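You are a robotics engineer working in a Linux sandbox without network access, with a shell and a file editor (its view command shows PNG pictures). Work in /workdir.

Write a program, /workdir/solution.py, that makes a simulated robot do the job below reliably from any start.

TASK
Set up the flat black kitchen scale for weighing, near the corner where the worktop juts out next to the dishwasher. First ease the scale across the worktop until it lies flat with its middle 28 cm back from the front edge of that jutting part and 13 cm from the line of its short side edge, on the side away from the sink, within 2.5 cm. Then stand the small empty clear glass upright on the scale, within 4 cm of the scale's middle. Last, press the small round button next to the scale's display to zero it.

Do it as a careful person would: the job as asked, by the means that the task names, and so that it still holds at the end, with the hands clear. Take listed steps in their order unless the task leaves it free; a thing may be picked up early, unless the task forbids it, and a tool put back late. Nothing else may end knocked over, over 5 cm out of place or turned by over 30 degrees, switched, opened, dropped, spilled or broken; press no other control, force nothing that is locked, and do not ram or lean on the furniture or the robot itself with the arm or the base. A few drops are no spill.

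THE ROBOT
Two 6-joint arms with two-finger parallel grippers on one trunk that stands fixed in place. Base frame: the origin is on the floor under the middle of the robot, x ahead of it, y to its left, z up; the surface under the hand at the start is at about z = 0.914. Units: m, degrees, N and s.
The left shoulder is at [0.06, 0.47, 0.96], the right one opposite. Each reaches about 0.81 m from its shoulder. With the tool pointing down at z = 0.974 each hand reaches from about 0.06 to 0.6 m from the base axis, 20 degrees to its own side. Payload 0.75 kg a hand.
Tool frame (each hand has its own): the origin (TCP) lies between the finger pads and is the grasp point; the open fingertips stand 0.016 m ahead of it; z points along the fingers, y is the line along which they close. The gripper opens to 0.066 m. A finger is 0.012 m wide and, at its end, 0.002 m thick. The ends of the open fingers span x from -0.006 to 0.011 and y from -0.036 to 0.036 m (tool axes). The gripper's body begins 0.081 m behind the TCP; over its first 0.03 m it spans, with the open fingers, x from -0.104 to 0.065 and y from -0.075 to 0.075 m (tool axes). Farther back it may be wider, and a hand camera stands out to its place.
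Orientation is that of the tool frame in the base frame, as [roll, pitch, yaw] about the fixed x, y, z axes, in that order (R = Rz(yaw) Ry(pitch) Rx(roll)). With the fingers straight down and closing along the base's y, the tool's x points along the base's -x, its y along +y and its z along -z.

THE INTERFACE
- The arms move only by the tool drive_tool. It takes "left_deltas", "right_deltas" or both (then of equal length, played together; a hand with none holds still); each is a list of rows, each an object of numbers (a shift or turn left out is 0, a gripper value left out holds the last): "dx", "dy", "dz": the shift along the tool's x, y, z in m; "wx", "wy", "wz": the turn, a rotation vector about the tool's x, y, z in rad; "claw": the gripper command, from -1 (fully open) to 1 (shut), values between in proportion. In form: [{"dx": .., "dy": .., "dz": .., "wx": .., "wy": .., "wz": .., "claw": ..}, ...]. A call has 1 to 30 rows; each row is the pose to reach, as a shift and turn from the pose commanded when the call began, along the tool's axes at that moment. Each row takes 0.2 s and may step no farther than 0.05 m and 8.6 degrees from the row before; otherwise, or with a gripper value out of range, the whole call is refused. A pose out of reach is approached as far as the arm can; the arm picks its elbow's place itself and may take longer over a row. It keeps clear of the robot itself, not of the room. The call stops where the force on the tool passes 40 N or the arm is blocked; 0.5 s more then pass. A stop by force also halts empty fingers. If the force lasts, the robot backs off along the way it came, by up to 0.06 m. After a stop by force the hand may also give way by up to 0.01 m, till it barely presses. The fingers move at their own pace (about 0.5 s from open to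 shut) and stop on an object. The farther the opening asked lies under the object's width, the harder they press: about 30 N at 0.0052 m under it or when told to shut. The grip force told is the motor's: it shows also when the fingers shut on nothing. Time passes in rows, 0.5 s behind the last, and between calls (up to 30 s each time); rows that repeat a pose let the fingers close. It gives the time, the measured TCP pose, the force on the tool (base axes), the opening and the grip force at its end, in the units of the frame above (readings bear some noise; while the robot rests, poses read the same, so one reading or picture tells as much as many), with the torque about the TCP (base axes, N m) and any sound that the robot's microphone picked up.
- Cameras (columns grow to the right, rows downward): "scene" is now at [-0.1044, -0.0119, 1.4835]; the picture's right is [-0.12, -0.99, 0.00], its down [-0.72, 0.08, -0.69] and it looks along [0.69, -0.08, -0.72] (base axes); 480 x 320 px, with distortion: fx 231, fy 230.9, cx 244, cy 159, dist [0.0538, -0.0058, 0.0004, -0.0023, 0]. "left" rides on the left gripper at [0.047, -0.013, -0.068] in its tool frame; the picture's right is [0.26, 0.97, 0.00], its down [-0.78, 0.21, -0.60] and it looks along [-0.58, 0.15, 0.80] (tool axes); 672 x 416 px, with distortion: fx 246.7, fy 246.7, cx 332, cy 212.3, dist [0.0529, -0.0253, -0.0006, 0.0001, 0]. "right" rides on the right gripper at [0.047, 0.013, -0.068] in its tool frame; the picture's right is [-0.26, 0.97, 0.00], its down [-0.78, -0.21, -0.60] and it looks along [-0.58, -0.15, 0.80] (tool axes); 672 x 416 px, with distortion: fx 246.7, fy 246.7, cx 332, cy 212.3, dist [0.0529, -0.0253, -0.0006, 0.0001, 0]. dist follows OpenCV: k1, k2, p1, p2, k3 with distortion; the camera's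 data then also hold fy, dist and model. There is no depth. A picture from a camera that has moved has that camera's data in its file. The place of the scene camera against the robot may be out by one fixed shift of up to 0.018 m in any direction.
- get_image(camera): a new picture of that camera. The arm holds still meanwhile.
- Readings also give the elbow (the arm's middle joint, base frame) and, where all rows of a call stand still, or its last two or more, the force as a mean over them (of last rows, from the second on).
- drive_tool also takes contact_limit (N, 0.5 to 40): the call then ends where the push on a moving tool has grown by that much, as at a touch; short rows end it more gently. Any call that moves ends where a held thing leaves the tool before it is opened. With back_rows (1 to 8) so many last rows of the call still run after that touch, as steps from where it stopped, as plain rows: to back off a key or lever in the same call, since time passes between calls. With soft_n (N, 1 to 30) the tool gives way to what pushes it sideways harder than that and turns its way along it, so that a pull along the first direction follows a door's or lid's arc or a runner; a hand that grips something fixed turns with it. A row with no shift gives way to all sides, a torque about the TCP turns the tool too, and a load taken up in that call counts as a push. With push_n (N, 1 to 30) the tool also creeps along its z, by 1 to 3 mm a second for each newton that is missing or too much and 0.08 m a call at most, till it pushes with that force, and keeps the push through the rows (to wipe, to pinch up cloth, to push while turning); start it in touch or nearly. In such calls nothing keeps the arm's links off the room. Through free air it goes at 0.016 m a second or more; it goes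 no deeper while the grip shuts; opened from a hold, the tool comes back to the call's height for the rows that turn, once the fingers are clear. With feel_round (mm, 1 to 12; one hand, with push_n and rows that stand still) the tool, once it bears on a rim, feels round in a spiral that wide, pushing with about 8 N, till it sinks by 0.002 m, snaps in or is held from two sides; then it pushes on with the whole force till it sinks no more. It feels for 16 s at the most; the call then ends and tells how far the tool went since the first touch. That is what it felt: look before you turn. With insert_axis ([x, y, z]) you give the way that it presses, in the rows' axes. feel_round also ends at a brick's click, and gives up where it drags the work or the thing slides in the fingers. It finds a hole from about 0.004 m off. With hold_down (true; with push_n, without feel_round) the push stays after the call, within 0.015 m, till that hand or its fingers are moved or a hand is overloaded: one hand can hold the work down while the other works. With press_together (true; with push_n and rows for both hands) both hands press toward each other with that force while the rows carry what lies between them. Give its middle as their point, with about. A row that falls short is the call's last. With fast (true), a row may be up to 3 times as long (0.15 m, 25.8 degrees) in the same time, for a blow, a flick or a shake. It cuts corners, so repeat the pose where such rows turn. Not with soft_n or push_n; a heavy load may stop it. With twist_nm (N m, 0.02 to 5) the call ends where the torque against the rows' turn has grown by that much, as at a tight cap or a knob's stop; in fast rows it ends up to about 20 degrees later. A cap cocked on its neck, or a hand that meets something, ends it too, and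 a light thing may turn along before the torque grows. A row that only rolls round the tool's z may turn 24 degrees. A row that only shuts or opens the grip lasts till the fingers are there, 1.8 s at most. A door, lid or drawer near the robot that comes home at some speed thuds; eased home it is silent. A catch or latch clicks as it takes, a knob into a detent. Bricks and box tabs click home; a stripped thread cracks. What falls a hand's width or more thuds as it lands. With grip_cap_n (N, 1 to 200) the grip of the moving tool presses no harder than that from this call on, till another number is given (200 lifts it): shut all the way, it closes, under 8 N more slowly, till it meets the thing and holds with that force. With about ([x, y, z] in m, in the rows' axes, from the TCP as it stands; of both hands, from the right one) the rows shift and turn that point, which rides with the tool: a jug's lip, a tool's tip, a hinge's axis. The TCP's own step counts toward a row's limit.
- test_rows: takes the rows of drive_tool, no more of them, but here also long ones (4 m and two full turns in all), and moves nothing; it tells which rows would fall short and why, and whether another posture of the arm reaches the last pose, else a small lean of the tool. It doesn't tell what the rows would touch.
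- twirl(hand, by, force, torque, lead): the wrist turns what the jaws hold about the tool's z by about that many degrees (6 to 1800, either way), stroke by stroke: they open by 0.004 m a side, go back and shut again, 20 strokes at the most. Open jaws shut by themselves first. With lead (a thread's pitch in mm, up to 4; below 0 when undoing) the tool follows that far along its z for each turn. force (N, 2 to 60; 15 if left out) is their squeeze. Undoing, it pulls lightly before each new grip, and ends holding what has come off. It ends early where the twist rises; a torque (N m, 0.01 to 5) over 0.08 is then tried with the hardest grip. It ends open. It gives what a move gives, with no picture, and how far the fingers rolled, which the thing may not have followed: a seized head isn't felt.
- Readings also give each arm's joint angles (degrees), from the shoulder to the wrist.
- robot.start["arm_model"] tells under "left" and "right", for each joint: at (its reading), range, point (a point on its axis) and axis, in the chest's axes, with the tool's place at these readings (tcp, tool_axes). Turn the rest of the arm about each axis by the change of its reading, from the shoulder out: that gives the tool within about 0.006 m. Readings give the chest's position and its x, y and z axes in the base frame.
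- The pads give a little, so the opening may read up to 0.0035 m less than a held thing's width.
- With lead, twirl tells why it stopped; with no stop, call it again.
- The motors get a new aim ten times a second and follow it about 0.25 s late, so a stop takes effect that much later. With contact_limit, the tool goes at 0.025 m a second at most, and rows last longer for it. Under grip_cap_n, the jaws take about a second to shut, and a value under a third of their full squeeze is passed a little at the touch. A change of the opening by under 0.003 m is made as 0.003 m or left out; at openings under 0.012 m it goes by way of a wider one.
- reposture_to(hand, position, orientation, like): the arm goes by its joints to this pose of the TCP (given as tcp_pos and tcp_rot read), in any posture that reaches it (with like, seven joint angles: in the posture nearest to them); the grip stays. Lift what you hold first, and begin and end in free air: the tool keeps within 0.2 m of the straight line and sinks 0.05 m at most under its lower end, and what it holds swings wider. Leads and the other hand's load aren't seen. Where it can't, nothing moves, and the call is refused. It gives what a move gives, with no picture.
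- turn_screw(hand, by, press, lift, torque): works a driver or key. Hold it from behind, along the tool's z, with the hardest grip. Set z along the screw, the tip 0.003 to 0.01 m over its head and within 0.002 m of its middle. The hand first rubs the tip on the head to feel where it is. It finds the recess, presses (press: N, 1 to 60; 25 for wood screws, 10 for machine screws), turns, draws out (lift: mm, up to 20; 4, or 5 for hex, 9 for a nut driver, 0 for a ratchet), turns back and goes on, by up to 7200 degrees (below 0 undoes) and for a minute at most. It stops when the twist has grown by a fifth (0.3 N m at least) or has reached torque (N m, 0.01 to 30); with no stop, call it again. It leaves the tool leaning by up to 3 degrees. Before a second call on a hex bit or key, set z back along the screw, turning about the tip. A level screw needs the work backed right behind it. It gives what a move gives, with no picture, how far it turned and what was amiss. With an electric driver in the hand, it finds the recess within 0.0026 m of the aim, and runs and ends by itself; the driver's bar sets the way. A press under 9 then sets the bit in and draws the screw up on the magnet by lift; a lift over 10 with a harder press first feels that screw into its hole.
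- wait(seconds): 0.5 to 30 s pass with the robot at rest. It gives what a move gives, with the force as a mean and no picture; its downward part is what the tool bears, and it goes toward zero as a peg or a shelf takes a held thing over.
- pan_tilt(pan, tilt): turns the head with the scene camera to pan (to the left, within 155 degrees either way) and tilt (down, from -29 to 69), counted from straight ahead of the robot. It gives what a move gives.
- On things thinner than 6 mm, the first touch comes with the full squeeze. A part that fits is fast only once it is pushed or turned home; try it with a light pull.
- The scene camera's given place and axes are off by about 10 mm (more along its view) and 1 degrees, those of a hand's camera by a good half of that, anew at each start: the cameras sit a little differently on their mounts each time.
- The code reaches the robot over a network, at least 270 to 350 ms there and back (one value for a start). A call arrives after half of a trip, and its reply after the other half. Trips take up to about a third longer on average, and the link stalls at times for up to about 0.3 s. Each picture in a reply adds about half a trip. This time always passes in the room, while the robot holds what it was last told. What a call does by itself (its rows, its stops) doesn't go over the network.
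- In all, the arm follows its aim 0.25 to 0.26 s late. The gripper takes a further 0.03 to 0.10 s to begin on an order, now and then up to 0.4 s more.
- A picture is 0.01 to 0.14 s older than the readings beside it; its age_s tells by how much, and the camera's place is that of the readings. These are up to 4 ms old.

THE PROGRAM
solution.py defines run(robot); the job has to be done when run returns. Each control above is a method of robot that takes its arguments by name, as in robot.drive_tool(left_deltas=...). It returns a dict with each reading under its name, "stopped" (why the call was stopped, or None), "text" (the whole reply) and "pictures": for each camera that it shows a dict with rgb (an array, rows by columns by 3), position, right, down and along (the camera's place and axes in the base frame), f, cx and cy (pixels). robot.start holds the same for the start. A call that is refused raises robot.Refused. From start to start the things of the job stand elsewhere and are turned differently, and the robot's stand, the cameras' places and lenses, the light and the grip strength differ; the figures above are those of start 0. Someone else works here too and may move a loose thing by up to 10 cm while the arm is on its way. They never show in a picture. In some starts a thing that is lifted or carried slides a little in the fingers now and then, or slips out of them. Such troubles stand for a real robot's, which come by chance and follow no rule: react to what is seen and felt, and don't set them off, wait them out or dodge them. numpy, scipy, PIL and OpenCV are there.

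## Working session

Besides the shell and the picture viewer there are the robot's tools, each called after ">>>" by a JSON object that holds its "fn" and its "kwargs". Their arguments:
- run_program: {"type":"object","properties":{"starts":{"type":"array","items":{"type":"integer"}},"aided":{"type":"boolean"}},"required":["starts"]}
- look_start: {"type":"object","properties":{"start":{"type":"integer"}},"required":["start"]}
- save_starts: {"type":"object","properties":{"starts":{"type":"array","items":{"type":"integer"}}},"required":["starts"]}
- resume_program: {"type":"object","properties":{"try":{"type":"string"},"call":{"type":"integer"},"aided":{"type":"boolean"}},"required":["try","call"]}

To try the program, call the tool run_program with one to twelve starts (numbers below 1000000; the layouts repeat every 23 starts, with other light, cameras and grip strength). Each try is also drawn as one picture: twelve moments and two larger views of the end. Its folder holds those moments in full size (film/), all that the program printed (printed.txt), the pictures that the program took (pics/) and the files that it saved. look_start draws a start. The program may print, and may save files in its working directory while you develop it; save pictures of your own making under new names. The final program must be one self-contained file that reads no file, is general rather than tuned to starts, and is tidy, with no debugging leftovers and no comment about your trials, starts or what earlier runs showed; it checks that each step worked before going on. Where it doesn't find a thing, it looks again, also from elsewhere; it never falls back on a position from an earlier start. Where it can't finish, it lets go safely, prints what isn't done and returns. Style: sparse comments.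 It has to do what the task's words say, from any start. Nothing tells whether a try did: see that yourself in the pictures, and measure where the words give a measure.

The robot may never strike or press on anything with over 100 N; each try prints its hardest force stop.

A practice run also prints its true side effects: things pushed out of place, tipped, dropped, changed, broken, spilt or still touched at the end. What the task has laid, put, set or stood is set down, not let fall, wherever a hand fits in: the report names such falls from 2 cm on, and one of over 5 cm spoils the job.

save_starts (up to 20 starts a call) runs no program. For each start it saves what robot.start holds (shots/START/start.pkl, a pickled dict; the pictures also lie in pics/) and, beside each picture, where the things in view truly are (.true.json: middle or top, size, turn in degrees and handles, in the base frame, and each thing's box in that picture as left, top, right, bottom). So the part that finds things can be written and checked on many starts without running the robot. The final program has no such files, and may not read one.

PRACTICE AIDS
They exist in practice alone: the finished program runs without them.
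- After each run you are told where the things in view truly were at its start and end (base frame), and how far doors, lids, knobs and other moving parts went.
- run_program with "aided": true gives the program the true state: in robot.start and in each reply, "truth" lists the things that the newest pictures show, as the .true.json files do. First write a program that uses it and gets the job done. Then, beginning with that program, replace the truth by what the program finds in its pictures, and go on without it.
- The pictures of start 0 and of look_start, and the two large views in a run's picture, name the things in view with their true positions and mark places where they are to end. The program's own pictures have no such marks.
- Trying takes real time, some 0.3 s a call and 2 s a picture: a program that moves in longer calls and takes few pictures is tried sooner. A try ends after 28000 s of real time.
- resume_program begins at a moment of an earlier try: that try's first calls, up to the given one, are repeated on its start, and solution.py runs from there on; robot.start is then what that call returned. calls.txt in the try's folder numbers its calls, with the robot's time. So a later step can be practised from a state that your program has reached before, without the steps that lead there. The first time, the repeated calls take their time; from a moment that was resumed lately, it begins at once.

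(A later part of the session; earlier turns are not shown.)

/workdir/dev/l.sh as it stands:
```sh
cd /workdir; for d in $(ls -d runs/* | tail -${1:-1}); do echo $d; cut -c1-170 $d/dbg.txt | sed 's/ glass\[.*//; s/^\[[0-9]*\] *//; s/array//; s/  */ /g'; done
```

>>> {"fn": "resume_program", "kwargs": {"try": "028_start33", "call": 117, "aided": true}}

```text
start 33: the program ran to its end; ended at 285 s after 73 calls; force stops 0; side effects: none; picture: runs/055_start33/film.png
truly, at the start (base frame, m): kitchen scale middle [0.42, -0.023, 0.923], turned -90.0 degrees; near end of the bench top [0.705, 0.005, 0.914], turned -90.0 degrees; juice glass middle [0.672, 0.19, 0.952], turned -61.0 degrees; kitchen scale tare button middle [0.334, -0.078, 0.933], slid to -0.0 (shut 0.0, open 0.002); dishwasher start button middle [0.427, 0.232, 0.808], slid to -0.0 (shut 0.0, open 0.003); dishwasher quick button middle [0.427, 0.29, 0.808], slid to -0.0 (shut 0.0, open 0.003); dishwasher power button middle [0.427, 0.348, 0.808], slid to -0.0 (shut 0.0, open 0.003)
truly, at the end (base frame, m): kitchen scale middle [0.558, -0.072, 0.923], turned -87.0 degrees; near end of the bench top [0.705, 0.005, 0.914], turned -90.0 degrees; juice glass middle [0.672, 0.19, 0.952], turned -61.0 degrees; kitchen scale tare button middle [0.475, -0.132, 0.933], slid to -0.0 (shut 0.0, open 0.002); salad spinner bowl middle [0.638, 0.492, 0.984], turned -90.0 degrees; salad spinner basket middle [0.638, 0.492, 0.977], turned -90.0 degrees; used cereal bowl middle [0.61, -0.55, 0.948], turned -90.0 degrees; used coffee mug middle [0.59, -0.71, 0.961], turned -130.0 degrees; striped tea towel middle [0.528, 0.748, 0.929], its own corners [[0.557, 0.855, 0.843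], [0.364, 0.715, 0.861], [0.561, 0.65, 0.921], [0.426, 0.761, 0.941]], 25% lying open
truly, parts that move: kitchen scale tare button slides from 0 (shut) to 2 (open) mm: -0 at the start, -0 to -0 on the way, -0 at the end; dishwasher start button slides from 0 (shut) to 3 (open) mm: -0 at the start, -0 to -0 on the way, -0 at the end; dishwasher quick button slides from 0 (shut) to 3 (open) mm: -0 at the start, -0 to -0 on the way, -0 at the end; dishwasher power button slides from 0 (shut) to 3 (open) mm: -0 at the start, -0 to -0 on the way, -0 at the end; spray trigger turns from 0 (shut) to 22 (open) degrees: -0 at the start, -0 to -0 on the way, -0 at the end; cutlery drawer slides from 0 (shut) to 590 (open) mm: 0 at the start, 0 to 0 on the way, 0 at the end; utensil drawer slides from 0 (shut) to 590 (open) mm: 0 at the start, 0 to 0 on the way, 0 at the end
Not done: stop
```

```bash
cd /workdir && sh dev/l.sh
```

```text
runs/055_start33
TRUTH right scale[ 0.597 -0.07 0.923]y-88t0
scale error [-0.0431 -0.0007] 1.864
take 1 42 [536 42 939] e[0 0 3] r-2 t1 z8 [-40. 34. 73. -16. 30. 20.]
take 1 21 [ 549 -198 935] e[0 0 3] r12 t-0 z15 [ 24. 32. 69. 16. 64. -28.]
1 [538 33 939] e[2 6 3] r-21 t2 z1 | [ 552 -189 936] e[ 3 -5 5] r-21 t1 z-4 (([597, -70, 923]), 2)
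3 [535 28 939] e[5 7 3] r-11 t3 z2 | [ 551 -184 935] e[ 6 -7 3] r19 t4 z9 (([597, -70, 923]), 2)
5 [530 22 940] e[6 7 3] r-6 t3 z0 | [ 550 -184 934] e[ 10 -13 3] r7 t5 z1 (([597, -71, 923]), 3)
7 [530 20 939] e[11 12 3] r-14 t7 z7 | [ 542 -173 934] e[ 5 -9 3] r9 t3 z2 (([597, -71, 923]), 3)
9 [527 20 940] e[18 15 3] r22 t9 z3 | [ 540 -173 934] e[ 11 -13 3] r24 t6 z5 (([595, -72, 923]), 4)
11 [513 18 940] e[16 13 4] r22 t9 z2 | [ 530 -175 934] e[ 12 -15 3] r22 t7 z5 (([585, -72, 923]), 4)
13 [502 18 939] e[15 12 3] r21 t8 z1 | [ 518 -175 934] e[ 13 -16 3] r22 t8 z5 (([574, -73, 923]), 4)
15 [492 18 940] e[15 11 3] r20 t8 z2 | [ 507 -174 934] e[ 14 -16 3] r19 t8 z5 (([564, -72, 923]), 4)
17 [485 21 939] e[-1 -4 0] r17 t-3 z-2 | [ 502 -179 937] e[1 0 3] r-4 t-1 z-8 (([558, -72, 923]), 3)
TRUTH scene scale[ 0.558 -0.072 0.923]y-87t0
scale error [-0.0079 0.0003] 2.747
```

>>> {"fn": "resume_program", "kwargs": {"try": "028_start43", "call": 105, "aided": true}}

```text
start 43: the program ran to its end; ended at 249 s after 78 calls; force stops 0; side effects: none; picture: runs/056_start43/film.png
truly, at the start (base frame, m): kitchen scale middle [0.347, -0.187, 0.923], turned -90.0 degrees; near end of the bench top [0.655, -0.045, 0.914], turned -90.0 degrees; juice glass middle [0.541, 0.15, 0.952], turned 16.0 degrees; kitchen scale tare button middle [0.261, -0.242, 0.933], slid to -0.0 (shut 0.0, open 0.002); dishwasher start button middle [0.377, 0.182, 0.808], slid to -0.0 (shut 0.0, open 0.003); used dinner plate middle [0.615, -0.36, 0.926], turned -90.0 degrees; dishwasher quick button middle [0.377, 0.24, 0.808], slid to -0.0 (shut 0.0, open 0.003); dishwasher power button middle [0.377, 0.298, 0.808], slid to -0.0 (shut 0.0, open 0.003); cutlery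 drawer middle [0.526, -0.289, 0.751], slid to 0.0 (shut 0.0, open 0.59); used cereal bowl middle [0.56, -0.6, 0.948], turned -90.0 degrees
truly, at the end (base frame, m): kitchen scale middle [0.533, -0.108, 0.923], turned -104.0 degrees; near end of the bench top [0.655, -0.045, 0.914], turned -90.0 degrees; juice glass middle [0.541, 0.151, 0.952], turned 16.0 degrees; kitchen scale tare button middle [0.436, -0.14, 0.933], slid to -0.0 (shut 0.0, open 0.002); salad spinner bowl middle [0.588, 0.442, 0.984], turned -90.0 degrees; salad spinner basket middle [0.588, 0.442, 0.977], turned -90.0 degrees; used cereal bowl middle [0.56, -0.6, 0.948], turned -90.0 degrees; striped tea towel middle [0.478, 0.698, 0.929], its own corners [[0.507, 0.805, 0.843], [0.314, 0.666, 0.861], [0.511, 0.6, 0.921], [0.376, 0.711, 0.941]], 25% lying open; dishwasher power button middle [0.377, 0.298, 0.808], slid to -0.0 (shut 0.0, open 0.003); used dinner plate middle [0.615, -0.36, 0.926], turned -90.0 degrees; dishwasher quick button middle [0.377, 0.24, 0.808], slid to -0.0 (shut 0.0, open 0.003); frying pan middle [0.699, 0.52, 0.986], turned 77.0 degrees; printed drying mat middle [0.666, 0.503, 0.917], turned -90.0 degrees; dishwasher start button middle [0.377, 0.182, 0.808], slid to -0.0 (shut 0.0, open 0.003); used coffee mug middle [0.54, -0.76, 0.961], turned -130.0 degrees
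truly, parts that move: kitchen scale tare button slides from 0 (shut) to 2 (open) mm: -0 at the start, -0 to -0 on the way, -0 at the end; dishwasher start button slides from 0 (shut) to 3 (open) mm: -0 at the start, -0 to -0 on the way, -0 at the end; dishwasher quick button slides from 0 (shut) to 3 (open) mm: -0 at the start, -0 to -0 on the way, -0 at the end; dishwasher power button slides from 0 (shut) to 3 (open) mm: -0 at the start, -0 to -0 on the way, -0 at the end; cutlery drawer slides from 0 (shut) to 590 (open) mm: 0 at the start, 0 to 0 on the way, 0 at the end; utensil drawer slides from 0 (shut) to 590 (open) mm: 0 at the start, 0 to 0 on the way, 0 at the end; spray trigger turns from 0 (shut) to 22 (open) degrees: -0 at the start, -0 to -0 on the way, -0 at the end
Not done: stop
```

```bash
cd /workdir && sh dev/l.sh
```

```text
runs/056_start43
TRUTH right scale[ 0.562 -0.129 0.923]y-92t0
scale error [-0.0611 0.0104] -0.516
take 1 45 [524 22 946] e[-1 -1 2] r5 t1 z5 [-38. 36. 69. -32. 36. 39.]
take 1 12 [ 507 -228 931] e[0 0 3] r-6 t0 z8 [ 28. 26. 79. 2. 66. -20.]
1 [524 9 943] e[-1 0 -1] r-22 t0 z-2 | [ 509 -218 931] e[ 2 -4 4] r-21 t3 z-2 (([ 564, -126, 923]), -3)
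3 [517 3 941] e[-1 1 -2] r1 t0 z-4 | [ 509 -216 931] e[ 6 -8 4] r-11 t5 z3 (([ 564, -125, 923]), -3)
5 [512 -4 942] e[-1 0 -2] r23 t2 z-1 | [ 505 -208 932] e[ 5 -6 4] r-12 t4 z2 (([ 564, -120, 923]), -6)
7 [506 -10 942] e[ 0 1 -1] r21 t2 z-0 | [ 504 -204 932] e[ 7 -9 5] r-17 t7 z1 (([ 565, -118, 923]), -7)
9 [506 -9 942] e[ 6 8 -1] r19 t6 z1 | [ 503 -204 932] e[ 10 -14 5] r-13 t9 z4 (([ 565, -118, 923]), -7)
11 [502 -8 944] e[11 11 0] r21 t7 z0 | [ 497 -201 933] e[ 11 -16 5] r18 t10 z5 (([ 559, -116, 923]), -8)
13 [492 -7 947] e[13 11 4] r20 t9 z1 | [ 484 -198 932] e[ 10 -14 5] r19 t10 z6 (([ 549, -115, 923]), -10)
15 [481 -6 949] e[14 11 6] r19 t9 z1 | [ 473 -195 932] e[ 10 -12 5] r17 t10 z5 (([ 539, -112, 923]), -10)
17 [456 -16 950] e[ 0 -1 6] r19 t1 z1 | [ 456 -186 932] e[ 4 -4 5] r19 t5 z4 (([ 534, -109, 923]), -13)
19 [446 -14 950] e[ 0 -2 6] r19 t1 z1 | [ 444 -182 931] e[ 3 -3 4] r19 t4 z3 (([ 533, -108, 923]), -14)
TRUTH scene scale[ 0.533 -0.108 0.923]y-104t0
scale error [-0.032 -0.01 ] -13.275
```

```bash
cd /workdir && cat fin/*.py > solution.py && python3 -c "import solution" && awk 'length>120{print FILENAME": "FNR}' solution.py; grep -n -i "debug\|truth\|open(" solution.py; tail -3 runs/056_start43/calls.txt | cut -c1-200; python3 -m pyflakes solution.py 2>&1 | head
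```

```text
181 246.5 s drive_tool
182 248.1 s reposture_to
183 248.4 s get_image
python3.13: No module named pyflakes
```

>>> {"fn": "resume_program", "kwargs": {"try": "056_start43", "call": 183}}

```text
start 43: the program ran to its end; ended at 486 s after 154 calls; force stops 0; side effects: none; picture: runs/057_start43/film.png
truly, at the start (base frame, m): kitchen scale middle [0.347, -0.187, 0.923], turned -90.0 degrees; near end of the bench top [0.655, -0.045, 0.914], turned -90.0 degrees; juice glass middle [0.541, 0.15, 0.952], turned 16.0 degrees; kitchen scale tare button middle [0.261, -0.242, 0.933], slid to -0.0 (shut 0.0, open 0.002); dishwasher start button middle [0.377, 0.182, 0.808], slid to -0.0 (shut 0.0, open 0.003); used dinner plate middle [0.615, -0.36, 0.926], turned -90.0 degrees; dishwasher quick button middle [0.377, 0.24, 0.808], slid to -0.0 (shut 0.0, open 0.003); dishwasher power button middle [0.377, 0.298, 0.808], slid to -0.0 (shut 0.0, open 0.003); cutlery drawer middle [0.526, -0.289, 0.751], slid to 0.0 (shut 0.0, open 0.59); used cereal bowl middle [0.56, -0.6, 0.948], turned -90.0 degrees
truly, at the end (base frame, m): kitchen scale middle [0.5, -0.121, 0.923], turned -103.0 degrees; near end of the bench top [0.655, -0.045, 0.914], turned -90.0 degrees; juice glass middle [0.495, -0.119, 0.97], turned -17.0 degrees; kitchen scale tare button middle [0.404, -0.154, 0.933], slid to -0.0 (shut 0.0, open 0.002); salad spinner bowl middle [0.588, 0.442, 0.984], turned -90.0 degrees; salad spinner basket middle [0.588, 0.442, 0.977], turned -90.0 degrees; used cereal bowl middle [0.56, -0.6, 0.948], turned -90.0 degrees; striped tea towel middle [0.478, 0.698, 0.929], its own corners [[0.507, 0.805, 0.843],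 [0.314, 0.666, 0.861], [0.511, 0.6, 0.921], [0.376, 0.711, 0.941]], 25% lying open; dishwasher power button middle [0.377, 0.298, 0.808], slid to -0.0 (shut 0.0, open 0.003); used dinner plate middle [0.615, -0.36, 0.926], turned -90.0 degrees; dishwasher quick button middle [0.377, 0.24, 0.808], slid to -0.0 (shut 0.0, open 0.003); frying pan middle [0.699, 0.52, 0.986], turned 77.0 degrees; printed drying mat middle [0.666, 0.503, 0.917], turned -90.0 degrees; dishwasher start button middle [0.377, 0.182, 0.808], slid to -0.0 (shut 0.0, open 0.003); used coffee mug middle [0.54, -0.76, 0.961], turned -130.0 degrees
truly, parts that move: kitchen scale tare button slides from 0 (shut) to 2 (open) mm: -0 at the start, -0 to 2 on the way, -0 at the end; dishwasher start button slides from 0 (shut) to 3 (open) mm: -0 at the start, -0 to -0 on the way, -0 at the end; dishwasher quick button slides from 0 (shut) to 3 (open) mm: -0 at the start, -0 to -0 on the way, -0 at the end; dishwasher power button slides from 0 (shut) to 3 (open) mm: -0 at the start, -0 to -0 on the way, -0 at the end; cutlery drawer slides from 0 (shut) to 590 (open) mm: 0 at the start, 0 to 0 on the way, 0 at the end; spray trigger turns from 0 (shut) to 22 (open) degrees: -0 at the start, -0 to -0 on the way, -0 at the end; utensil drawer slides from 0 (shut) to 590 (open) mm: 0 at the start, 0 to 0 on the way, 0 at the end
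Done: the scale lies at its place, the glass stands on it and the display reads zero.
```

>>> {"fn": "run_program", "kwargs": {"starts": [304,305,306,307,308,309,310,311,312,313,314,315]}}

```text
start 304: the program ran to its end; ended at 339 s after 198 calls; force stops 0; side effects: none; picture: runs/058_start304/film.png
truly, at the start (base frame, m): kitchen scale middle [0.459, -0.079, 0.923], turned -90.0 degrees; near end of the bench top [0.755, -0.045, 0.914], turned -90.0 degrees; juice glass middle [0.633, 0.206, 0.952], turned -122.0 degrees; kitchen scale tare button middle [0.373, -0.134, 0.933], slid to -0.0 (shut 0.0, open 0.002); dishwasher start button middle [0.477, 0.182, 0.808], slid to -0.0 (shut 0.0, open 0.003); dishwasher quick button middle [0.477, 0.24, 0.808], slid to -0.0 (shut 0.0, open 0.003); dishwasher power button middle [0.477, 0.298, 0.808], slid to -0.0 (shut 0.0, open 0.003)
truly, at the end (base frame, m): kitchen scale middle [0.604, -0.126, 0.923], turned -92.0 degrees; near end of the bench top [0.755, -0.045, 0.914], turned -90.0 degrees; juice glass middle [0.59, -0.106, 0.97], turned -160.0 degrees; salad spinner bowl middle [0.688, 0.442, 0.984], turned -90.0 degrees; dishwasher power button middle [0.477, 0.298, 0.808], slid to -0.0 (shut 0.0, open 0.003); salad spinner basket middle [0.688, 0.442, 0.977], turned -90.0 degrees; striped tea towel middle [0.578, 0.698, 0.929], its own corners [[0.607, 0.805, 0.843], [0.414, 0.666, 0.861], [0.611, 0.6, 0.921], [0.476, 0.711, 0.941]], 25% lying open; dishwasher quick button middle [0.477, 0.24, 0.808], slid to -0.0 (shut 0.0, open 0.003); used cereal bowl middle [0.66, -0.6, 0.948], turned -90.0 degrees
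truly, parts that move: kitchen scale tare button slides from 0 (shut) to 2 (open) mm: -0 at the start, -0 to 2 on the way, -0 at the end; dishwasher start button slides from 0 (shut) to 3 (open) mm: -0 at the start, -0 to -0 on the way, -0 at the end; dishwasher quick button slides from 0 (shut) to 3 (open) mm: -0 at the start, -0 to -0 on the way, -0 at the end; dishwasher power button slides from 0 (shut) to 3 (open) mm: -0 at the start, -0 to -0 on the way, -0 at the end; spray trigger turns from 0 (shut) to 22 (open) degrees: -0 at the start, -0 to -0 on the way, -0 at the end; cutlery drawer slides from 0 (shut) to 590 (open) mm: 0 at the start, 0 to 0 on the way, 0 at the end; utensil drawer slides from 0 (shut) to 590 (open) mm: 0 at the start, 0 to 0 on the way, 0 at the end
Done: the scale lies at its place, the glass stands on it and the display reads zero.

start 305: the program ran to its end; ended at 370 s after 213 calls; force stops 0; side effects: none; picture: runs/058_start305/film.png
truly, at the start (base frame, m): kitchen scale middle [0.344, -0.116, 0.923], turned -90.0 degrees; near end of the bench top [0.655, -0.045, 0.914], turned -90.0 degrees; juice glass middle [0.546, 0.184, 0.952], turned -169.0 degrees; kitchen scale tare button middle [0.258, -0.171, 0.933], slid to -0.0 (shut 0.0, open 0.002); dishwasher start button middle [0.377, 0.182, 0.808], slid to -0.0 (shut 0.0, open 0.003); used dinner plate middle [0.615, -0.36, 0.926], turned -90.0 degrees; dishwasher quick button middle [0.377, 0.24, 0.808], slid to -0.0 (shut 0.0, open 0.003); dishwasher power button middle [0.377, 0.298, 0.808], slid to -0.0 (shut 0.0, open 0.003); cutlery drawer middle [0.526, -0.289, 0.751], slid to 0.0 (shut 0.0, open 0.59); spray trigger middle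 [0.715, 0.165, 1.144], turned to -0.0 degrees (shut 0.0, open 22.0); used cereal bowl middle [0.56, -0.6, 0.948], turned -90.0 degrees
truly, at the end (base frame, m): kitchen scale middle [0.5, -0.122, 0.923], turned -91.0 degrees; near end of the bench top [0.655, -0.045, 0.914], turned -90.0 degrees; juice glass middle [0.498, -0.12, 0.97], turned 158.0 degrees; kitchen scale tare button middle [0.412, -0.175, 0.933], slid to -0.0 (shut 0.0, open 0.002); salad spinner bowl middle [0.588, 0.442, 0.984], turned -90.0 degrees; salad spinner basket middle [0.588, 0.442, 0.977], turned -90.0 degrees; used cereal bowl middle [0.56, -0.6, 0.948], turned -90.0 degrees; striped tea towel middle [0.478, 0.698, 0.929], its own corners [[0.507, 0.805, 0.843], [0.314, 0.666, 0.861], [0.511, 0.6, 0.921], [0.376, 0.711, 0.941]], 25% lying open; used dinner plate middle [0.615, -0.36, 0.926], turned -90.0 degrees; frying pan middle [0.699, 0.52, 0.986], turned 77.0 degrees; used coffee mug middle [0.54, -0.76, 0.961], turned -130.0 degrees; printed drying mat middle [0.666, 0.503, 0.917], turned -90.0 degrees
truly, parts that move: kitchen scale tare button slides from 0 (shut) to 2 (open) mm: -0 at the start, -0 to 2 on the way, -0 at the end; dishwasher start button slides from 0 (shut) to 3 (open) mm: -0 at the start, -0 to -0 on the way, -0 at the end; dishwasher quick button slides from 0 (shut) to 3 (open) mm: -0 at the start, -0 to -0 on the way, -0 at the end; dishwasher power button slides from 0 (shut) to 3 (open) mm: -0 at the start, -0 to -0 on the way, -0 at the end; cutlery drawer slides from 0 (shut) to 590 (open) mm: 0 at the start, 0 to 0 on the way, 0 at the end; spray trigger turns from 0 (shut) to 22 (open) degrees: -0 at the start, -0 to -0 on the way, -0 at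 the end; utensil drawer slides from 0 (shut) to 590 (open) mm: 0 at the start, 0 to 0 on the way, 0 at the end
Done: the scale lies at its place, the glass stands on it and the display reads zero.

start 306: the program ran to its end; ended at 275 s after 157 calls; force stops 0; side effects: none; picture: runs/058_start306/film.png
truly, at the start (base frame, m): kitchen scale middle [0.328, -0.087, 0.923], turned -90.0 degrees; near end of the bench top [0.655, -0.045, 0.914], turned -90.0 degrees; juice glass middle [0.599, 0.199, 0.952], turned 101.0 degrees; kitchen scale tare button middle [0.242, -0.142, 0.933], slid to -0.0 (shut 0.0, open 0.002); dishwasher start button middle [0.377, 0.182, 0.808], slid to -0.0 (shut 0.0, open 0.003); dishwasher quick button middle [0.377, 0.24, 0.808], slid to -0.0 (shut 0.0, open 0.003); dishwasher power button middle [0.377, 0.298, 0.808], slid to -0.0 (shut 0.0, open 0.003); used dinner plate middle [0.615, -0.36, 0.926], turned -90.0 degrees; cutlery drawer middle [0.526, -0.289, 0.751], slid to 0.0 (shut 0.0, open 0.59)
truly, at the end (base frame, m): kitchen scale middle [0.496, -0.125, 0.923], turned -92.0 degrees; near end of the bench top [0.655, -0.045, 0.914], turned -90.0 degrees; juice glass middle [0.501, -0.123, 0.97], turned 57.0 degrees; salad spinner bowl middle [0.588, 0.442, 0.984], turned -90.0 degrees; salad spinner basket middle [0.588, 0.442, 0.977], turned -90.0 degrees; used cereal bowl middle [0.56, -0.6, 0.948], turned -90.0 degrees; striped tea towel middle [0.478, 0.698, 0.929], its own corners [[0.507, 0.805, 0.843], [0.314, 0.666, 0.861], [0.511, 0.6, 0.921], [0.376, 0.711, 0.941]], 25% lying open; used dinner plate middle [0.615, -0.36, 0.926], turned -90.0 degrees; frying pan middle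 [0.699, 0.52, 0.986], turned 77.0 degrees; printed drying mat middle [0.666, 0.503, 0.917], turned -90.0 degrees; used coffee mug middle [0.54, -0.76, 0.961], turned -130.0 degrees
truly, parts that move: kitchen scale tare button slides from 0 (shut) to 2 (open) mm: -0 at the start, -0 to 2 on the way, -0 at the end; dishwasher start button slides from 0 (shut) to 3 (open) mm: -0 at the start, -0 to -0 on the way, -0 at the end; dishwasher quick button slides from 0 (shut) to 3 (open) mm: -0 at the start, -0 to -0 on the way, -0 at the end; dishwasher power button slides from 0 (shut) to 3 (open) mm: -0 at the start, -0 to -0 on the way, -0 at the end; cutlery drawer slides from 0 (shut) to 590 (open) mm: 0 at the start, 0 to 0 on the way, 0 at the end; spray trigger turns from 0 (shut) to 22 (open) degrees: -0 at the start, -0 to -0 on the way, -0 at the end; utensil drawer slides from 0 (shut) to 590 (open) mm: 0 at the start, 0 to 0 on the way, 0 at the end
Done: the scale lies at its place, the glass stands on it and the display reads zero.

start 307: the program ran to its end; ended at 280 s after 162 calls; force stops 0; side effects: none; picture: runs/058_start307/film.png
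truly, at the start (base frame, m): kitchen scale middle [0.392, -0.089, 0.923], turned -90.0 degrees; near end of the bench top [0.655, -0.045, 0.914], turned -90.0 degrees; juice glass middle [0.508, 0.223, 0.952], turned -155.0 degrees; kitchen scale tare button middle [0.306, -0.144, 0.933], slid to -0.0 (shut 0.0, open 0.002); dishwasher start button middle [0.377, 0.182, 0.808], slid to -0.0 (shut 0.0, open 0.003); dishwasher quick button middle [0.377, 0.24, 0.808], slid to -0.0 (shut 0.0, open 0.003); dishwasher power button middle [0.377, 0.298, 0.808], slid to -0.0 (shut 0.0, open 0.003); used dinner plate middle [0.615, -0.36, 0.926], turned -90.0 degrees; cutlery drawer middle [0.526, -0.289, 0.751], slid to 0.0 (shut 0.0, open 0.59); spray trigger middle [0.715, 0.165, 1.144], turned to -0.0 degrees (shut 0.0, open 22.0)
truly, at the end (base frame, m): kitchen scale middle [0.498, -0.117, 0.923], turned -92.0 degrees; near end of the bench top [0.655, -0.045, 0.914], turned -90.0 degrees; juice glass middle [0.489, -0.119, 0.97], turned 169.0 degrees; kitchen scale tare button middle [0.41, -0.17, 0.933], slid to -0.0 (shut 0.0, open 0.002); salad spinner bowl middle [0.588, 0.442, 0.984], turned -90.0 degrees; salad spinner basket middle [0.588, 0.442, 0.977], turned -90.0 degrees; used cereal bowl middle [0.56, -0.6, 0.948], turned -90.0 degrees; striped tea towel middle [0.478, 0.698, 0.929], its own corners [[0.507, 0.805, 0.843], [0.314, 0.666, 0.861], [0.511, 0.6, 0.921], [0.376, 0.711, 0.941]], 25% lying open; dishwasher power button middle [0.377, 0.298, 0.808], slid to -0.0 (shut 0.0, open 0.003); used dinner plate middle [0.615, -0.36, 0.926], turned -90.0 degrees; dishwasher quick button middle [0.377, 0.24, 0.808], slid to -0.0 (shut 0.0, open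 0.003); frying pan middle [0.699, 0.52, 0.986], turned 77.0 degrees; printed drying mat middle [0.666, 0.503, 0.917], turned -90.0 degrees; used coffee mug middle [0.54, -0.76, 0.961], turned -130.0 degrees; dishwasher start button middle [0.377, 0.182, 0.808], slid to -0.0 (shut 0.0, open 0.003)
truly, parts that move: kitchen scale tare button slides from 0 (shut) to 2 (open) mm: -0 at the start, -0 to 2 on the way, -0 at the end; dishwasher start button slides from 0 (shut) to 3 (open) mm: -0 at the start, -0 to -0 on the way, -0 at the end; dishwasher quick button slides from 0 (shut) to 3 (open) mm: -0 at the start, -0 to -0 on the way, -0 at the end; dishwasher power button slides from 0 (shut) to 3 (open) mm: -0 at the start, -0 to -0 on the way, -0 at the end; cutlery drawer slides from 0 (shut) to 590 (open) mm: 0 at the start, 0 to 0 on the way, 0 at the end; spray trigger turns from 0 (shut) to 22 (open) degrees: -0 at the start, -0 to -0 on the way, -0 at the end; utensil drawer slides from 0 (shut) to 590 (open) mm: 0 at the start, 0 to 0 on the way, 0 at the end
Done: the scale lies at its place, the glass stands on it and the display reads zero.

start 308: the program ran to its end; ended at 305 s after 189 calls; force stops 0; side effects: none; picture: runs/058_start308/film.png
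truly, at the start (base frame, m): kitchen scale middle [0.356, -0.169, 0.923], turned -90.0 degrees; near end of the bench top [0.655, -0.045, 0.914], turned -90.0 degrees; juice glass middle [0.586, 0.157, 0.952], turned 5.0 degrees; kitchen scale tare button middle [0.27, -0.224, 0.933], slid to -0.0 (shut 0.0, open 0.002); dishwasher start button middle [0.377, 0.182, 0.808], slid to -0.0 (shut 0.0, open 0.003); used dinner plate middle [0.615, -0.36, 0.926], turned -90.0 degrees; dishwasher quick button middle [0.377, 0.24, 0.808], slid to -0.0 (shut 0.0, open 0.003); cutlery drawer middle [0.526, -0.289, 0.751], slid to 0.0 (shut 0.0, open 0.59); dishwasher power button middle [0.377, 0.298, 0.808], slid to -0.0 (shut 0.0, open 0.003); used cereal bowl middle [0.56, -0.6, 0.948], turned -90.0 degrees
truly, at the end (base frame, m): kitchen scale middle [0.501, -0.119, 0.923], turned -91.0 degrees; near end of the bench top [0.655, -0.045, 0.914], turned -90.0 degrees; juice glass middle [0.505, -0.122, 0.97], turned -32.0 degrees; kitchen scale tare button middle [0.415, -0.173, 0.933], slid to -0.0 (shut 0.0, open 0.002); salad spinner bowl middle [0.588, 0.442, 0.984], turned -90.0 degrees; salad spinner basket middle [0.588, 0.442, 0.977], turned -90.0 degrees; used cereal bowl middle [0.56, -0.6, 0.948], turned -90.0 degrees; striped tea towel middle [0.478, 0.698, 0.929], its own corners [[0.507, 0.805, 0.843], [0.314, 0.666, 0.861], [0.511, 0.6, 0.921], [0.376, 0.711, 0.941]], 25% lying open; used dinner plate middle [0.615, -0.36, 0.926], turned -90.0 degrees; frying pan middle [0.699, 0.52, 0.986], turned 77.0 degrees; printed drying mat middle [0.666, 0.503, 0.917], turned -90.0 degrees; used coffee mug middle [0.54, -0.76, 0.961], turned -130.0 degrees
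truly, parts that move: kitchen scale tare button slides from 0 (shut) to 2 (open) mm: -0 at the start, -0 to 2 on the way, -0 at the end; dishwasher start button slides from 0 (shut) to 3 (open) mm: -0 at the start, -0 to -0 on the way, -0 at the end; dishwasher quick button slides from 0 (shut) to 3 (open) mm: -0 at the start, -0 to -0 on the way, -0 at the end; cutlery drawer slides from 0 (shut) to 590 (open) mm: 0 at the start, 0 to 0 on the way, 0 at the end; dishwasher power button slides from 0 (shut) to 3 (open) mm: -0 at the start, -0 to -0 on the way, -0 at the end; utensil drawer slides from 0 (shut) to 590 (open) mm: 0 at the start, 0 to 0 on the way, 0 at the end; spray trigger turns from 0 (shut) to 22 (open) degrees: -0 at the start, -0 to -0 on the way, -0 at the end
Done: the scale lies at its place, the glass stands on it and the display reads zero.

start 309: the program ran to its end; ended at 307 s after 188 calls; force stops 0; side effects: none; picture: runs/058_start309/film.png
truly, at the start (base frame, m): kitchen scale middle [0.42, -0.023, 0.923], turned -90.0 degrees; near end of the bench top [0.705, 0.005, 0.914], turned -90.0 degrees; juice glass middle [0.672, 0.19, 0.952], turned -61.0 degrees; kitchen scale tare button middle [0.334, -0.078, 0.933], slid to -0.0 (shut 0.0, open 0.002); dishwasher start button middle [0.427, 0.232, 0.808], slid to -0.0 (shut 0.0, open 0.003); dishwasher quick button middle [0.427, 0.29, 0.808], slid to -0.0 (shut 0.0, open 0.003); dishwasher power button middle [0.427, 0.348, 0.808], slid to -0.0 (shut 0.0, open 0.003)
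truly, at the end (base frame, m): kitchen scale middle [0.55, -0.068, 0.923], turned -89.0 degrees; near end of the bench top [0.705, 0.005, 0.914], turned -90.0 degrees; juice glass middle [0.55, -0.074, 0.97], turned -100.0 degrees; salad spinner bowl middle [0.638, 0.492, 0.984], turned -90.0 degrees; salad spinner basket middle [0.638, 0.492, 0.977], turned -90.0 degrees; used cereal bowl middle [0.61, -0.55, 0.948], turned -90.0 degrees; dishwasher power button middle [0.427, 0.348, 0.808], slid to -0.0 (shut 0.0, open 0.003); dishwasher quick button middle [0.427, 0.29, 0.808], slid to -0.0 (shut 0.0, open 0.003); dishwasher start button middle [0.427, 0.232, 0.808], slid to -0.0 (shut 0.0, open 0.003); used coffee mug middle [0.59, -0.71, 0.961], turned -130.0 degrees; striped tea towel middle [0.528, 0.748, 0.929], its own corners [[0.557, 0.855, 0.843], [0.364, 0.715, 0.861], [0.561, 0.65, 0.921], [0.426, 0.761, 0.941]], 25% lying open
truly, parts that move: kitchen scale tare button slides from 0 (shut) to 2 (open) mm: -0 at the start, -0 to 2 on the way, -0 at the end; dishwasher start button slides from 0 (shut) to 3 (open) mm: -0 at the start, -0 to -0 on the way, -0 at the end; dishwasher quick button slides from 0 (shut) to 3 (open) mm: -0 at the start, -0 to -0 on the way, -0 at the end; dishwasher power button slides from 0 (shut) to 3 (open) mm: -0 at the start, -0 to -0 on the way, -0 at the end; spray trigger turns from 0 (shut) to 22 (open) degrees: -0 at the start, -0 to -0 on the way, -0 at the end; cutlery drawer slides from 0 (shut) to 590 (open) mm: 0 at the start, 0 to 0 on the way, 0 at the end; utensil drawer slides from 0 (shut) to 590 (open) mm: 0 at the start, 0 to 0 on the way, 0 at the end
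Done: the scale lies at its place, the glass stands on it and the display reads zero.

start 310: the program ran to its end; ended at 363 s after 221 calls; force stops 0; side effects: none; picture: runs/058_start310/film.png
truly, at the start (base frame, m): kitchen scale middle [0.44, -0.034, 0.923], turned -90.0 degrees; near end of the bench top [0.705, 0.005, 0.914], turned -90.0 degrees; juice glass middle [0.583, 0.236, 0.952], turned -68.0 degrees; kitchen scale tare button middle [0.354, -0.089, 0.933], slid to -0.0 (shut 0.0, open 0.002); dishwasher start button middle [0.427, 0.232, 0.808], slid to -0.0 (shut 0.0, open 0.003); dishwasher quick button middle [0.427, 0.29, 0.808], slid to -0.0 (shut 0.0, open 0.003); used dinner plate middle [0.665, -0.31, 0.926], turned -90.0 degrees; cutlery drawer middle [0.576, -0.24, 0.751], slid to 0.0 (shut 0.0, open 0.59)
truly, at the end (base frame, m): kitchen scale middle [0.554, -0.067, 0.923], turned -92.0 degrees; near end of the bench top [0.705, 0.005, 0.914], turned -90.0 degrees; juice glass middle [0.561, -0.066, 0.97], turned -104.0 degrees; salad spinner bowl middle [0.638, 0.492, 0.984], turned -90.0 degrees; salad spinner basket middle [0.638, 0.492, 0.977], turned -90.0 degrees; used cereal bowl middle [0.61, -0.55, 0.948], turned -90.0 degrees; used coffee mug middle [0.59, -0.71, 0.961], turned -130.0 degrees; striped tea towel middle [0.528, 0.748, 0.929], its own corners [[0.557, 0.855, 0.843], [0.364, 0.715, 0.861], [0.561, 0.65, 0.921], [0.426, 0.761, 0.941]], 25% lying open
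truly, parts that move: kitchen scale tare button slides from 0 (shut) to 2 (open) mm: -0 at the start, -0 to 2 on the way, -0 at the end; dishwasher start button slides from 0 (shut) to 3 (open) mm: -0 at the start, -0 to -0 on the way, -0 at the end; dishwasher quick button slides from 0 (shut) to 3 (open) mm: -0 at the start, -0 to -0 on the way, -0 at the end; cutlery drawer slides from 0 (shut) to 590 (open) mm: 0 at the start, 0 to 0 on the way, 0 at the end; spray trigger turns from 0 (shut) to 22 (open) degrees: -0 at the start, -0 to -0 on the way, -0 at the end; utensil drawer slides from 0 (shut) to 590 (open) mm: 0 at the start, 0 to 0 on the way, 0 at the end
Done: the scale lies at its place, the glass stands on it and the display reads zero.

start 311: the program ran to its end; ended at 206 s after 115 calls; force stops 0; side effects: none; picture: runs/058_start311/film.png
truly, at the start (base frame, m): kitchen scale middle [0.459, -0.102, 0.923], turned -90.0 degrees; near end of the bench top [0.705, -0.045, 0.914], turned -90.0 degrees; juice glass middle [0.615, 0.194, 0.952], turned 166.0 degrees; kitchen scale tare button middle [0.373, -0.157, 0.933], slid to -0.0 (shut 0.0, open 0.002); dishwasher start button middle [0.427, 0.182, 0.808], slid to -0.0 (shut 0.0, open 0.003); dishwasher quick button middle [0.427, 0.24, 0.808], slid to -0.0 (shut 0.0, open 0.003); dishwasher power button middle [0.427, 0.298, 0.808], slid to -0.0 (shut 0.0, open 0.003); used dinner plate middle [0.665, -0.36, 0.926], turned -90.0 degrees; cutlery drawer middle [0.576, -0.29, 0.751], slid to 0.0 (shut 0.0, open 0.59)
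truly, at the end (base frame, m): kitchen scale middle [0.551, -0.114, 0.923], turned -91.0 degrees; near end of the bench top [0.705, -0.045, 0.914], turned -90.0 degrees; juice glass middle [0.553, -0.112, 0.97], turned 132.0 degrees; salad spinner bowl middle [0.638, 0.442, 0.984], turned -90.0 degrees; salad spinner basket middle [0.638, 0.442, 0.977], turned -90.0 degrees; dishwasher power button middle [0.427, 0.298, 0.808], slid to -0.0 (shut 0.0, open 0.003); used cereal bowl middle [0.61, -0.6, 0.948], turned -90.0 degrees; striped tea towel middle [0.528, 0.698, 0.929], its own corners [[0.557, 0.805, 0.843], [0.364, 0.665, 0.861], [0.561, 0.6, 0.921], [0.426, 0.711, 0.941]], 25% lying open; dishwasher quick button middle [0.427, 0.24, 0.808], slid to -0.0 (shut 0.0, open 0.003); used dinner plate middle [0.665, -0.36, 0.926], turned -90.0 degrees
truly, parts that move: kitchen scale tare button slides from 0 (shut) to 2 (open) mm: -0 at the start, -0 to 2 on the way, -0 at the end; dishwasher start button slides from 0 (shut) to 3 (open) mm: -0 at the start, -0 to -0 on the way, -0 at the end; dishwasher quick button slides from 0 (shut) to 3 (open) mm: -0 at the start, -0 to -0 on the way, -0 at the end; dishwasher power button slides from 0 (shut) to 3 (open) mm: -0 at the start, -0 to -0 on the way, -0 at the end; cutlery drawer slides from 0 (shut) to 590 (open) mm: 0 at the start, 0 to 0 on the way, 0 at the end; utensil drawer slides from 0 (shut) to 590 (open) mm: 0 at the start, 0 to 0 on the way, 0 at the end; spray trigger turns from 0 (shut) to 22 (open) degrees: -0 at the start, -0 to -0 on the way, -0 at the end
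Done: the scale lies at its place, the glass stands on it and the display reads zero.

start 312: the program ran to its end; ended at 313 s after 182 calls; force stops 1, the hardest at 40 N; side effects: none; picture: runs/058_start312/film.png
truly, at the start (base frame, m): kitchen scale middle [0.476, -0.092, 0.923], turned -90.0 degrees; near end of the bench top [0.705, -0.045, 0.914], turned -90.0 degrees; juice glass middle [0.564, 0.167, 0.952], turned 27.0 degrees; kitchen scale tare button middle [0.39, -0.147, 0.933], slid to -0.0 (shut 0.0, open 0.002); used coffee mug middle [0.59, -0.76, 0.961], turned -130.0 degrees; dishwasher start button middle [0.427, 0.182, 0.808], slid to -0.0 (shut 0.0, open 0.003); dishwasher quick button middle [0.427, 0.24, 0.808], slid to -0.0 (shut 0.0, open 0.003); teaspoon middle [0.56, -0.92, 0.921], turned -82.0 degrees; used cereal bowl middle [0.61, -0.6, 0.948], turned -90.0 degrees; dishwasher power button middle [0.427, 0.298, 0.808], slid to -0.0 (shut 0.0, open 0.003)
truly, at the end (base frame, m): kitchen scale middle [0.556, -0.108, 0.923], turned -89.0 degrees; near end of the bench top [0.705, -0.045, 0.914], turned -90.0 degrees; juice glass middle [0.565, -0.109, 0.97], turned -6.0 degrees; salad spinner bowl middle [0.638, 0.442, 0.984], turned -90.0 degrees; salad spinner basket middle [0.638, 0.442, 0.977], turned -90.0 degrees; dishwasher power button middle [0.427, 0.298, 0.808], slid to -0.0 (shut 0.0, open 0.003); used cereal bowl middle [0.61, -0.6, 0.948], turned -90.0 degrees; striped tea towel middle [0.528, 0.698, 0.929], its own corners [[0.557, 0.805, 0.843], [0.364, 0.665, 0.861], [0.561, 0.6, 0.921], [0.426, 0.711, 0.941]], 25% lying open; dishwasher quick button middle [0.427, 0.24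, 0.808], slid to -0.0 (shut 0.0, open 0.003); used dinner plate middle [0.665, -0.36, 0.926], turned -90.0 degrees
truly, parts that move: kitchen scale tare button slides from 0 (shut) to 2 (open) mm: -0 at the start, -0 to 2 on the way, -0 at the end; dishwasher start button slides from 0 (shut) to 3 (open) mm: -0 at the start, -0 to -0 on the way, -0 at the end; dishwasher quick button slides from 0 (shut) to 3 (open) mm: -0 at the start, -0 to -0 on the way, -0 at the end; dishwasher power button slides from 0 (shut) to 3 (open) mm: -0 at the start, -0 to -0 on the way, -0 at the end; cutlery drawer slides from 0 (shut) to 590 (open) mm: 0 at the start, 0 to 0 on the way, 0 at the end; utensil drawer slides from 0 (shut) to 590 (open) mm: 0 at the start, 0 to 0 on the way, 0 at the end; spray trigger turns from 0 (shut) to 22 (open) degrees: -0 at the start, -0 to -0 on the way, -0 at the end
Done: the scale lies at its place, the glass stands on it and the display reads zero.

start 313: the program ran to its end; ended at 333 s after 195 calls; force stops 0; side effects: none; picture: runs/058_start313/film.png
truly, at the start (base frame, m): kitchen scale middle [0.375, -0.144, 0.923], turned -90.0 degrees; near end of the bench top [0.705, 0.005, 0.914], turned -90.0 degrees; juice glass middle [0.675, 0.259, 0.952], turned -98.0 degrees; kitchen scale tare button middle [0.289, -0.199, 0.933], slid to -0.0 (shut 0.0, open 0.002); used dinner plate middle [0.665, -0.31, 0.926], turned -90.0 degrees; dishwasher start button middle [0.427, 0.232, 0.808], slid to -0.0 (shut 0.0, open 0.003); dishwasher quick button middle [0.427, 0.29, 0.808], slid to -0.0 (shut 0.0, open 0.003); cutlery drawer middle [0.576, -0.239, 0.751], slid to 0.0 (shut 0.0, open 0.59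); dishwasher power button middle [0.427, 0.348, 0.808], slid to -0.0 (shut 0.0, open 0.003); used cereal bowl middle [0.61, -0.55, 0.948], turned -90.0 degrees
truly, at the end (base frame, m): kitchen scale middle [0.55, -0.078, 0.923], turned -93.0 degrees; near end of the bench top [0.705, 0.005, 0.914], turned -90.0 degrees; juice glass middle [0.564, -0.088, 0.97], turned -147.0 degrees; kitchen scale tare button middle [0.462, -0.129, 0.933], slid to -0.0 (shut 0.0, open 0.002); salad spinner bowl middle [0.638, 0.492, 0.984], turned -90.0 degrees; salad spinner basket middle [0.638, 0.492, 0.977], turned -90.0 degrees; dishwasher power button middle [0.427, 0.348, 0.808], slid to -0.0 (shut 0.0, open 0.003); used cereal bowl middle [0.61, -0.55, 0.948], turned -90.0 degrees; dishwasher quick button middle [0.427, 0.29, 0.808], slid to -0.0 (shut 0.0, open 0.003); dishwasher start button middle [0.427, 0.232, 0.808], slid to -0.0 (shut 0.0, open 0.003); used coffee mug middle [0.59, -0.71, 0.961], turned -130.0 degrees
truly, parts that move: kitchen scale tare button slides from 0 (shut) to 2 (open) mm: -0 at the start, -0 to 2 on the way, -0 at the end; dishwasher start button slides from 0 (shut) to 3 (open) mm: -0 at the start, -0 to -0 on the way, -0 at the end; dishwasher quick button slides from 0 (shut) to 3 (open) mm: -0 at the start, -0 to -0 on the way, -0 at the end; cutlery drawer slides from 0 (shut) to 590 (open) mm: 0 at the start, 0 to 0 on the way, 0 at the end; dishwasher power button slides from 0 (shut) to 3 (open) mm: -0 at the start, -0 to -0 on the way, -0 at the end; utensil drawer slides from 0 (shut) to 590 (open) mm: 0 at the start, 0 to 0 on the way, 0 at the end; spray trigger turns from 0 (shut) to 22 (open) degrees: -0 at the start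, -0 to -0 on the way, -0 at the end
Done: the scale lies at its place, the glass stands on it and the display reads zero.

start 314: the program ran to its end; ended at 319 s after 202 calls; force stops 0; side effects: none; picture: runs/058_start314/film.png
truly, at the start (base frame, m): kitchen scale middle [0.32, -0.115, 0.923], turned -90.0 degrees; near end of the bench top [0.655, 0.005, 0.914], turned -90.0 degrees; juice glass middle [0.568, 0.184, 0.952], turned -100.0 degrees; kitchen scale tare button middle [0.234, -0.17, 0.933], slid to -0.0 (shut 0.0, open 0.002); dishwasher start button middle [0.377, 0.232, 0.808], slid to -0.0 (shut 0.0, open 0.003); dishwasher quick button middle [0.377, 0.29, 0.808], slid to -0.0 (shut 0.0, open 0.003); used dinner plate middle [0.615, -0.31, 0.926], turned -90.0 degrees; dishwasher power button middle [0.377, 0.348, 0.808], slid to -0.0 (shut 0.0, open 0.003); cutlery drawer middle [0.526, -0.239, 0.751], slid to 0.0 (shut 0.0, open 0.59)
truly, at the end (base frame, m): kitchen scale middle [0.497, -0.068, 0.923], turned -90.0 degrees; near end of the bench top [0.655, 0.005, 0.914], turned -90.0 degrees; juice glass middle [0.488, -0.077, 0.97], turned -116.0 degrees; kitchen scale tare button middle [0.411, -0.124, 0.933], slid to -0.0 (shut 0.0, open 0.002); salad spinner bowl middle [0.588, 0.492, 0.984], turned -90.0 degrees; salad spinner basket middle [0.588, 0.492, 0.977], turned -90.0 degrees; used cereal bowl middle [0.56, -0.55, 0.948], turned -90.0 degrees; dishwasher power button middle [0.377, 0.348, 0.808], slid to -0.0 (shut 0.0, open 0.003); dishwasher quick button middle [0.377, 0.29, 0.808], slid to -0.0 (shut 0.0, open 0.003); used dinner plate middle [0.615, -0.31, 0.926], turned -90.0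 degrees; used coffee mug middle [0.54, -0.71, 0.961], turned -130.0 degrees; dishwasher start button middle [0.377, 0.232, 0.808], slid to -0.0 (shut 0.0, open 0.003); striped tea towel middle [0.478, 0.748, 0.929], its own corners [[0.507, 0.855, 0.843], [0.314, 0.716, 0.861], [0.511, 0.65, 0.921], [0.376, 0.761, 0.941]], 25% lying open; frying pan middle [0.699, 0.57, 0.986], turned 77.0 degrees
truly, parts that move: kitchen scale tare button slides from 0 (shut) to 2 (open) mm: -0 at the start, -0 to 2 on the way, -0 at the end; dishwasher start button slides from 0 (shut) to 3 (open) mm: -0 at the start, -0 to -0 on the way, -0 at the end; dishwasher quick button slides from 0 (shut) to 3 (open) mm: -0 at the start, -0 to -0 on the way, -0 at the end; dishwasher power button slides from 0 (shut) to 3 (open) mm: -0 at the start, -0 to -0 on the way, -0 at the end; cutlery drawer slides from 0 (shut) to 590 (open) mm: 0 at the start, 0 to 0 on the way, 0 at the end; utensil drawer slides from 0 (shut) to 590 (open) mm: 0 at the start, 0 to 0 on the way, 0 at the end; spray trigger turns from 0 (shut) to 22 (open) degrees: -0 at the start, -0 to -0 on the way, -0 at the end
Done: the scale lies at its place, the glass stands on it and the display reads zero.

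start 315: the program ran to its end; ended at 290 s after 160 calls; force stops 1, the hardest at 40 N; side effects: none; picture: runs/058_start315/film.png
truly, at the start (base frame, m): kitchen scale middle [0.38, -0.073, 0.923], turned -90.0 degrees; near end of the bench top [0.705, -0.045, 0.914], turned -90.0 degrees; juice glass middle [0.626, 0.155, 0.952], turned -81.0 degrees; kitchen scale tare button middle [0.294, -0.128, 0.933], slid to -0.0 (shut 0.0, open 0.002); dishwasher start button middle [0.427, 0.182, 0.808], slid to -0.0 (shut 0.0, open 0.003); dishwasher quick button middle [0.427, 0.24, 0.808], slid to -0.0 (shut 0.0, open 0.003); dishwasher power button middle [0.427, 0.298, 0.808], slid to -0.0 (shut 0.0, open 0.003)
truly, at the end (base frame, m): kitchen scale middle [0.553, -0.12, 0.923], turned -90.0 degrees; near end of the bench top [0.705, -0.045, 0.914], turned -90.0 degrees; juice glass middle [0.557, -0.116, 0.97], turned -118.0 degrees; salad spinner bowl middle [0.638, 0.442, 0.984], turned -90.0 degrees; salad spinner basket middle [0.638, 0.442, 0.977], turned -90.0 degrees; dishwasher power button middle [0.427, 0.298, 0.808], slid to -0.0 (shut 0.0, open 0.003); used cereal bowl middle [0.61, -0.6, 0.948], turned -90.0 degrees; striped tea towel middle [0.528, 0.698, 0.929], its own corners [[0.557, 0.805, 0.843], [0.364, 0.665, 0.861], [0.561, 0.6, 0.921], [0.426, 0.711, 0.941]], 25% lying open; dishwasher quick button middle [0.427, 0.24, 0.808], slid to -0.0 (shut 0.0, open 0.003); used dinner plate middle [0.665, -0.36, 0.926], turned -90.0 degrees
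truly, parts that move: kitchen scale tare button slides from 0 (shut) to 2 (open) mm: -0 at the start, -0 to 2 on the way, -0 at the end; dishwasher start button slides from 0 (shut) to 3 (open) mm: -0 at the start, -0 to -0 on the way, -0 at the end; dishwasher quick button slides from 0 (shut) to 3 (open) mm: -0 at the start, -0 to -0 on the way, -0 at the end; dishwasher power button slides from 0 (shut) to 3 (open) mm: -0 at the start, -0 to -0 on the way, -0 at the end; cutlery drawer slides from 0 (shut) to 590 (open) mm: 0 at the start, 0 to 0 on the way, 0 at the end; spray trigger turns from 0 (shut) to 22 (open) degrees: -0 at the start, -0 to -0 on the way, -0 at the end; utensil drawer slides from 0 (shut) to 590 (open) mm: 0 at the start, 0 to 0 on the way, 0 at the end
Done: the scale lies at its place, the glass stands on it and the display reads zero.
```

View /workdir/runs/058_start312/film.png

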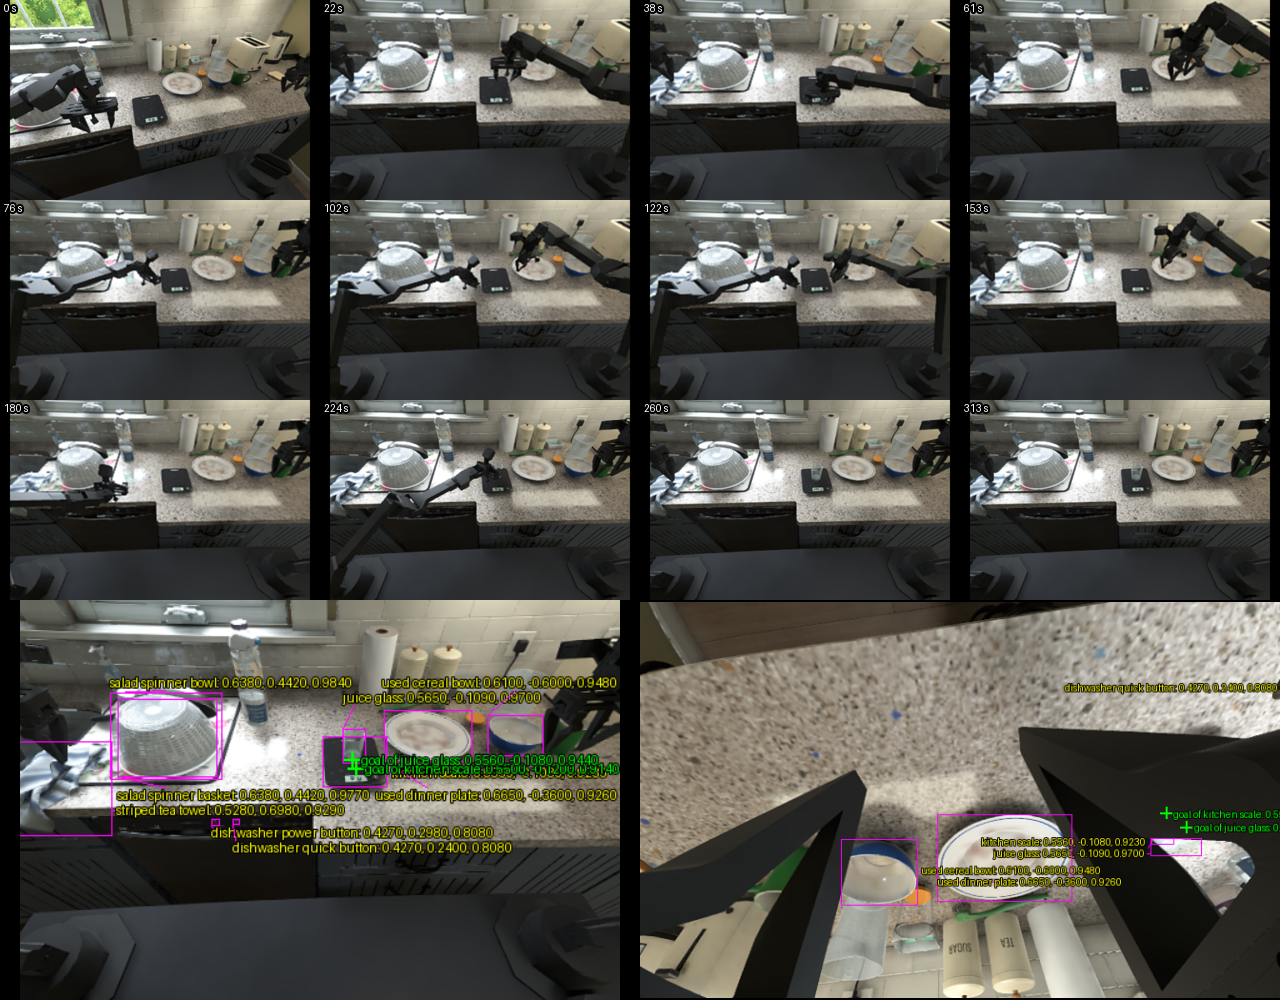

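```bash
cd /workdir && cp solution.py final_v2.py; ls runs/058_start312 runs/058_start312/film; grep -v "drive_tool$\|get_image$\|reposture_to$" runs/058_start312/calls.txt | head; grep -v "drive_tool$\|get_image$\|reposture_to$" runs/058_start315/calls.txt | head; cat runs/058_start312/printed.txt | head
```

```text
runs/058_start312:
calls.txt
film
film.png
pics
printed.txt
solution.py

runs/058_start312/film:
00_0s.png
01_22s.png
02_38s.png
03_61s.png
04_76s.png
05_102s.png
06_122s.png
07_153s.png
08_180s.png
09_224s.png
10_260s.png
11_313s.png
4 6.3 s pan_tilt
4 6.4 s pan_tilt
Done: the scale lies at its place, the glass stands on it and the display reads zero.
```

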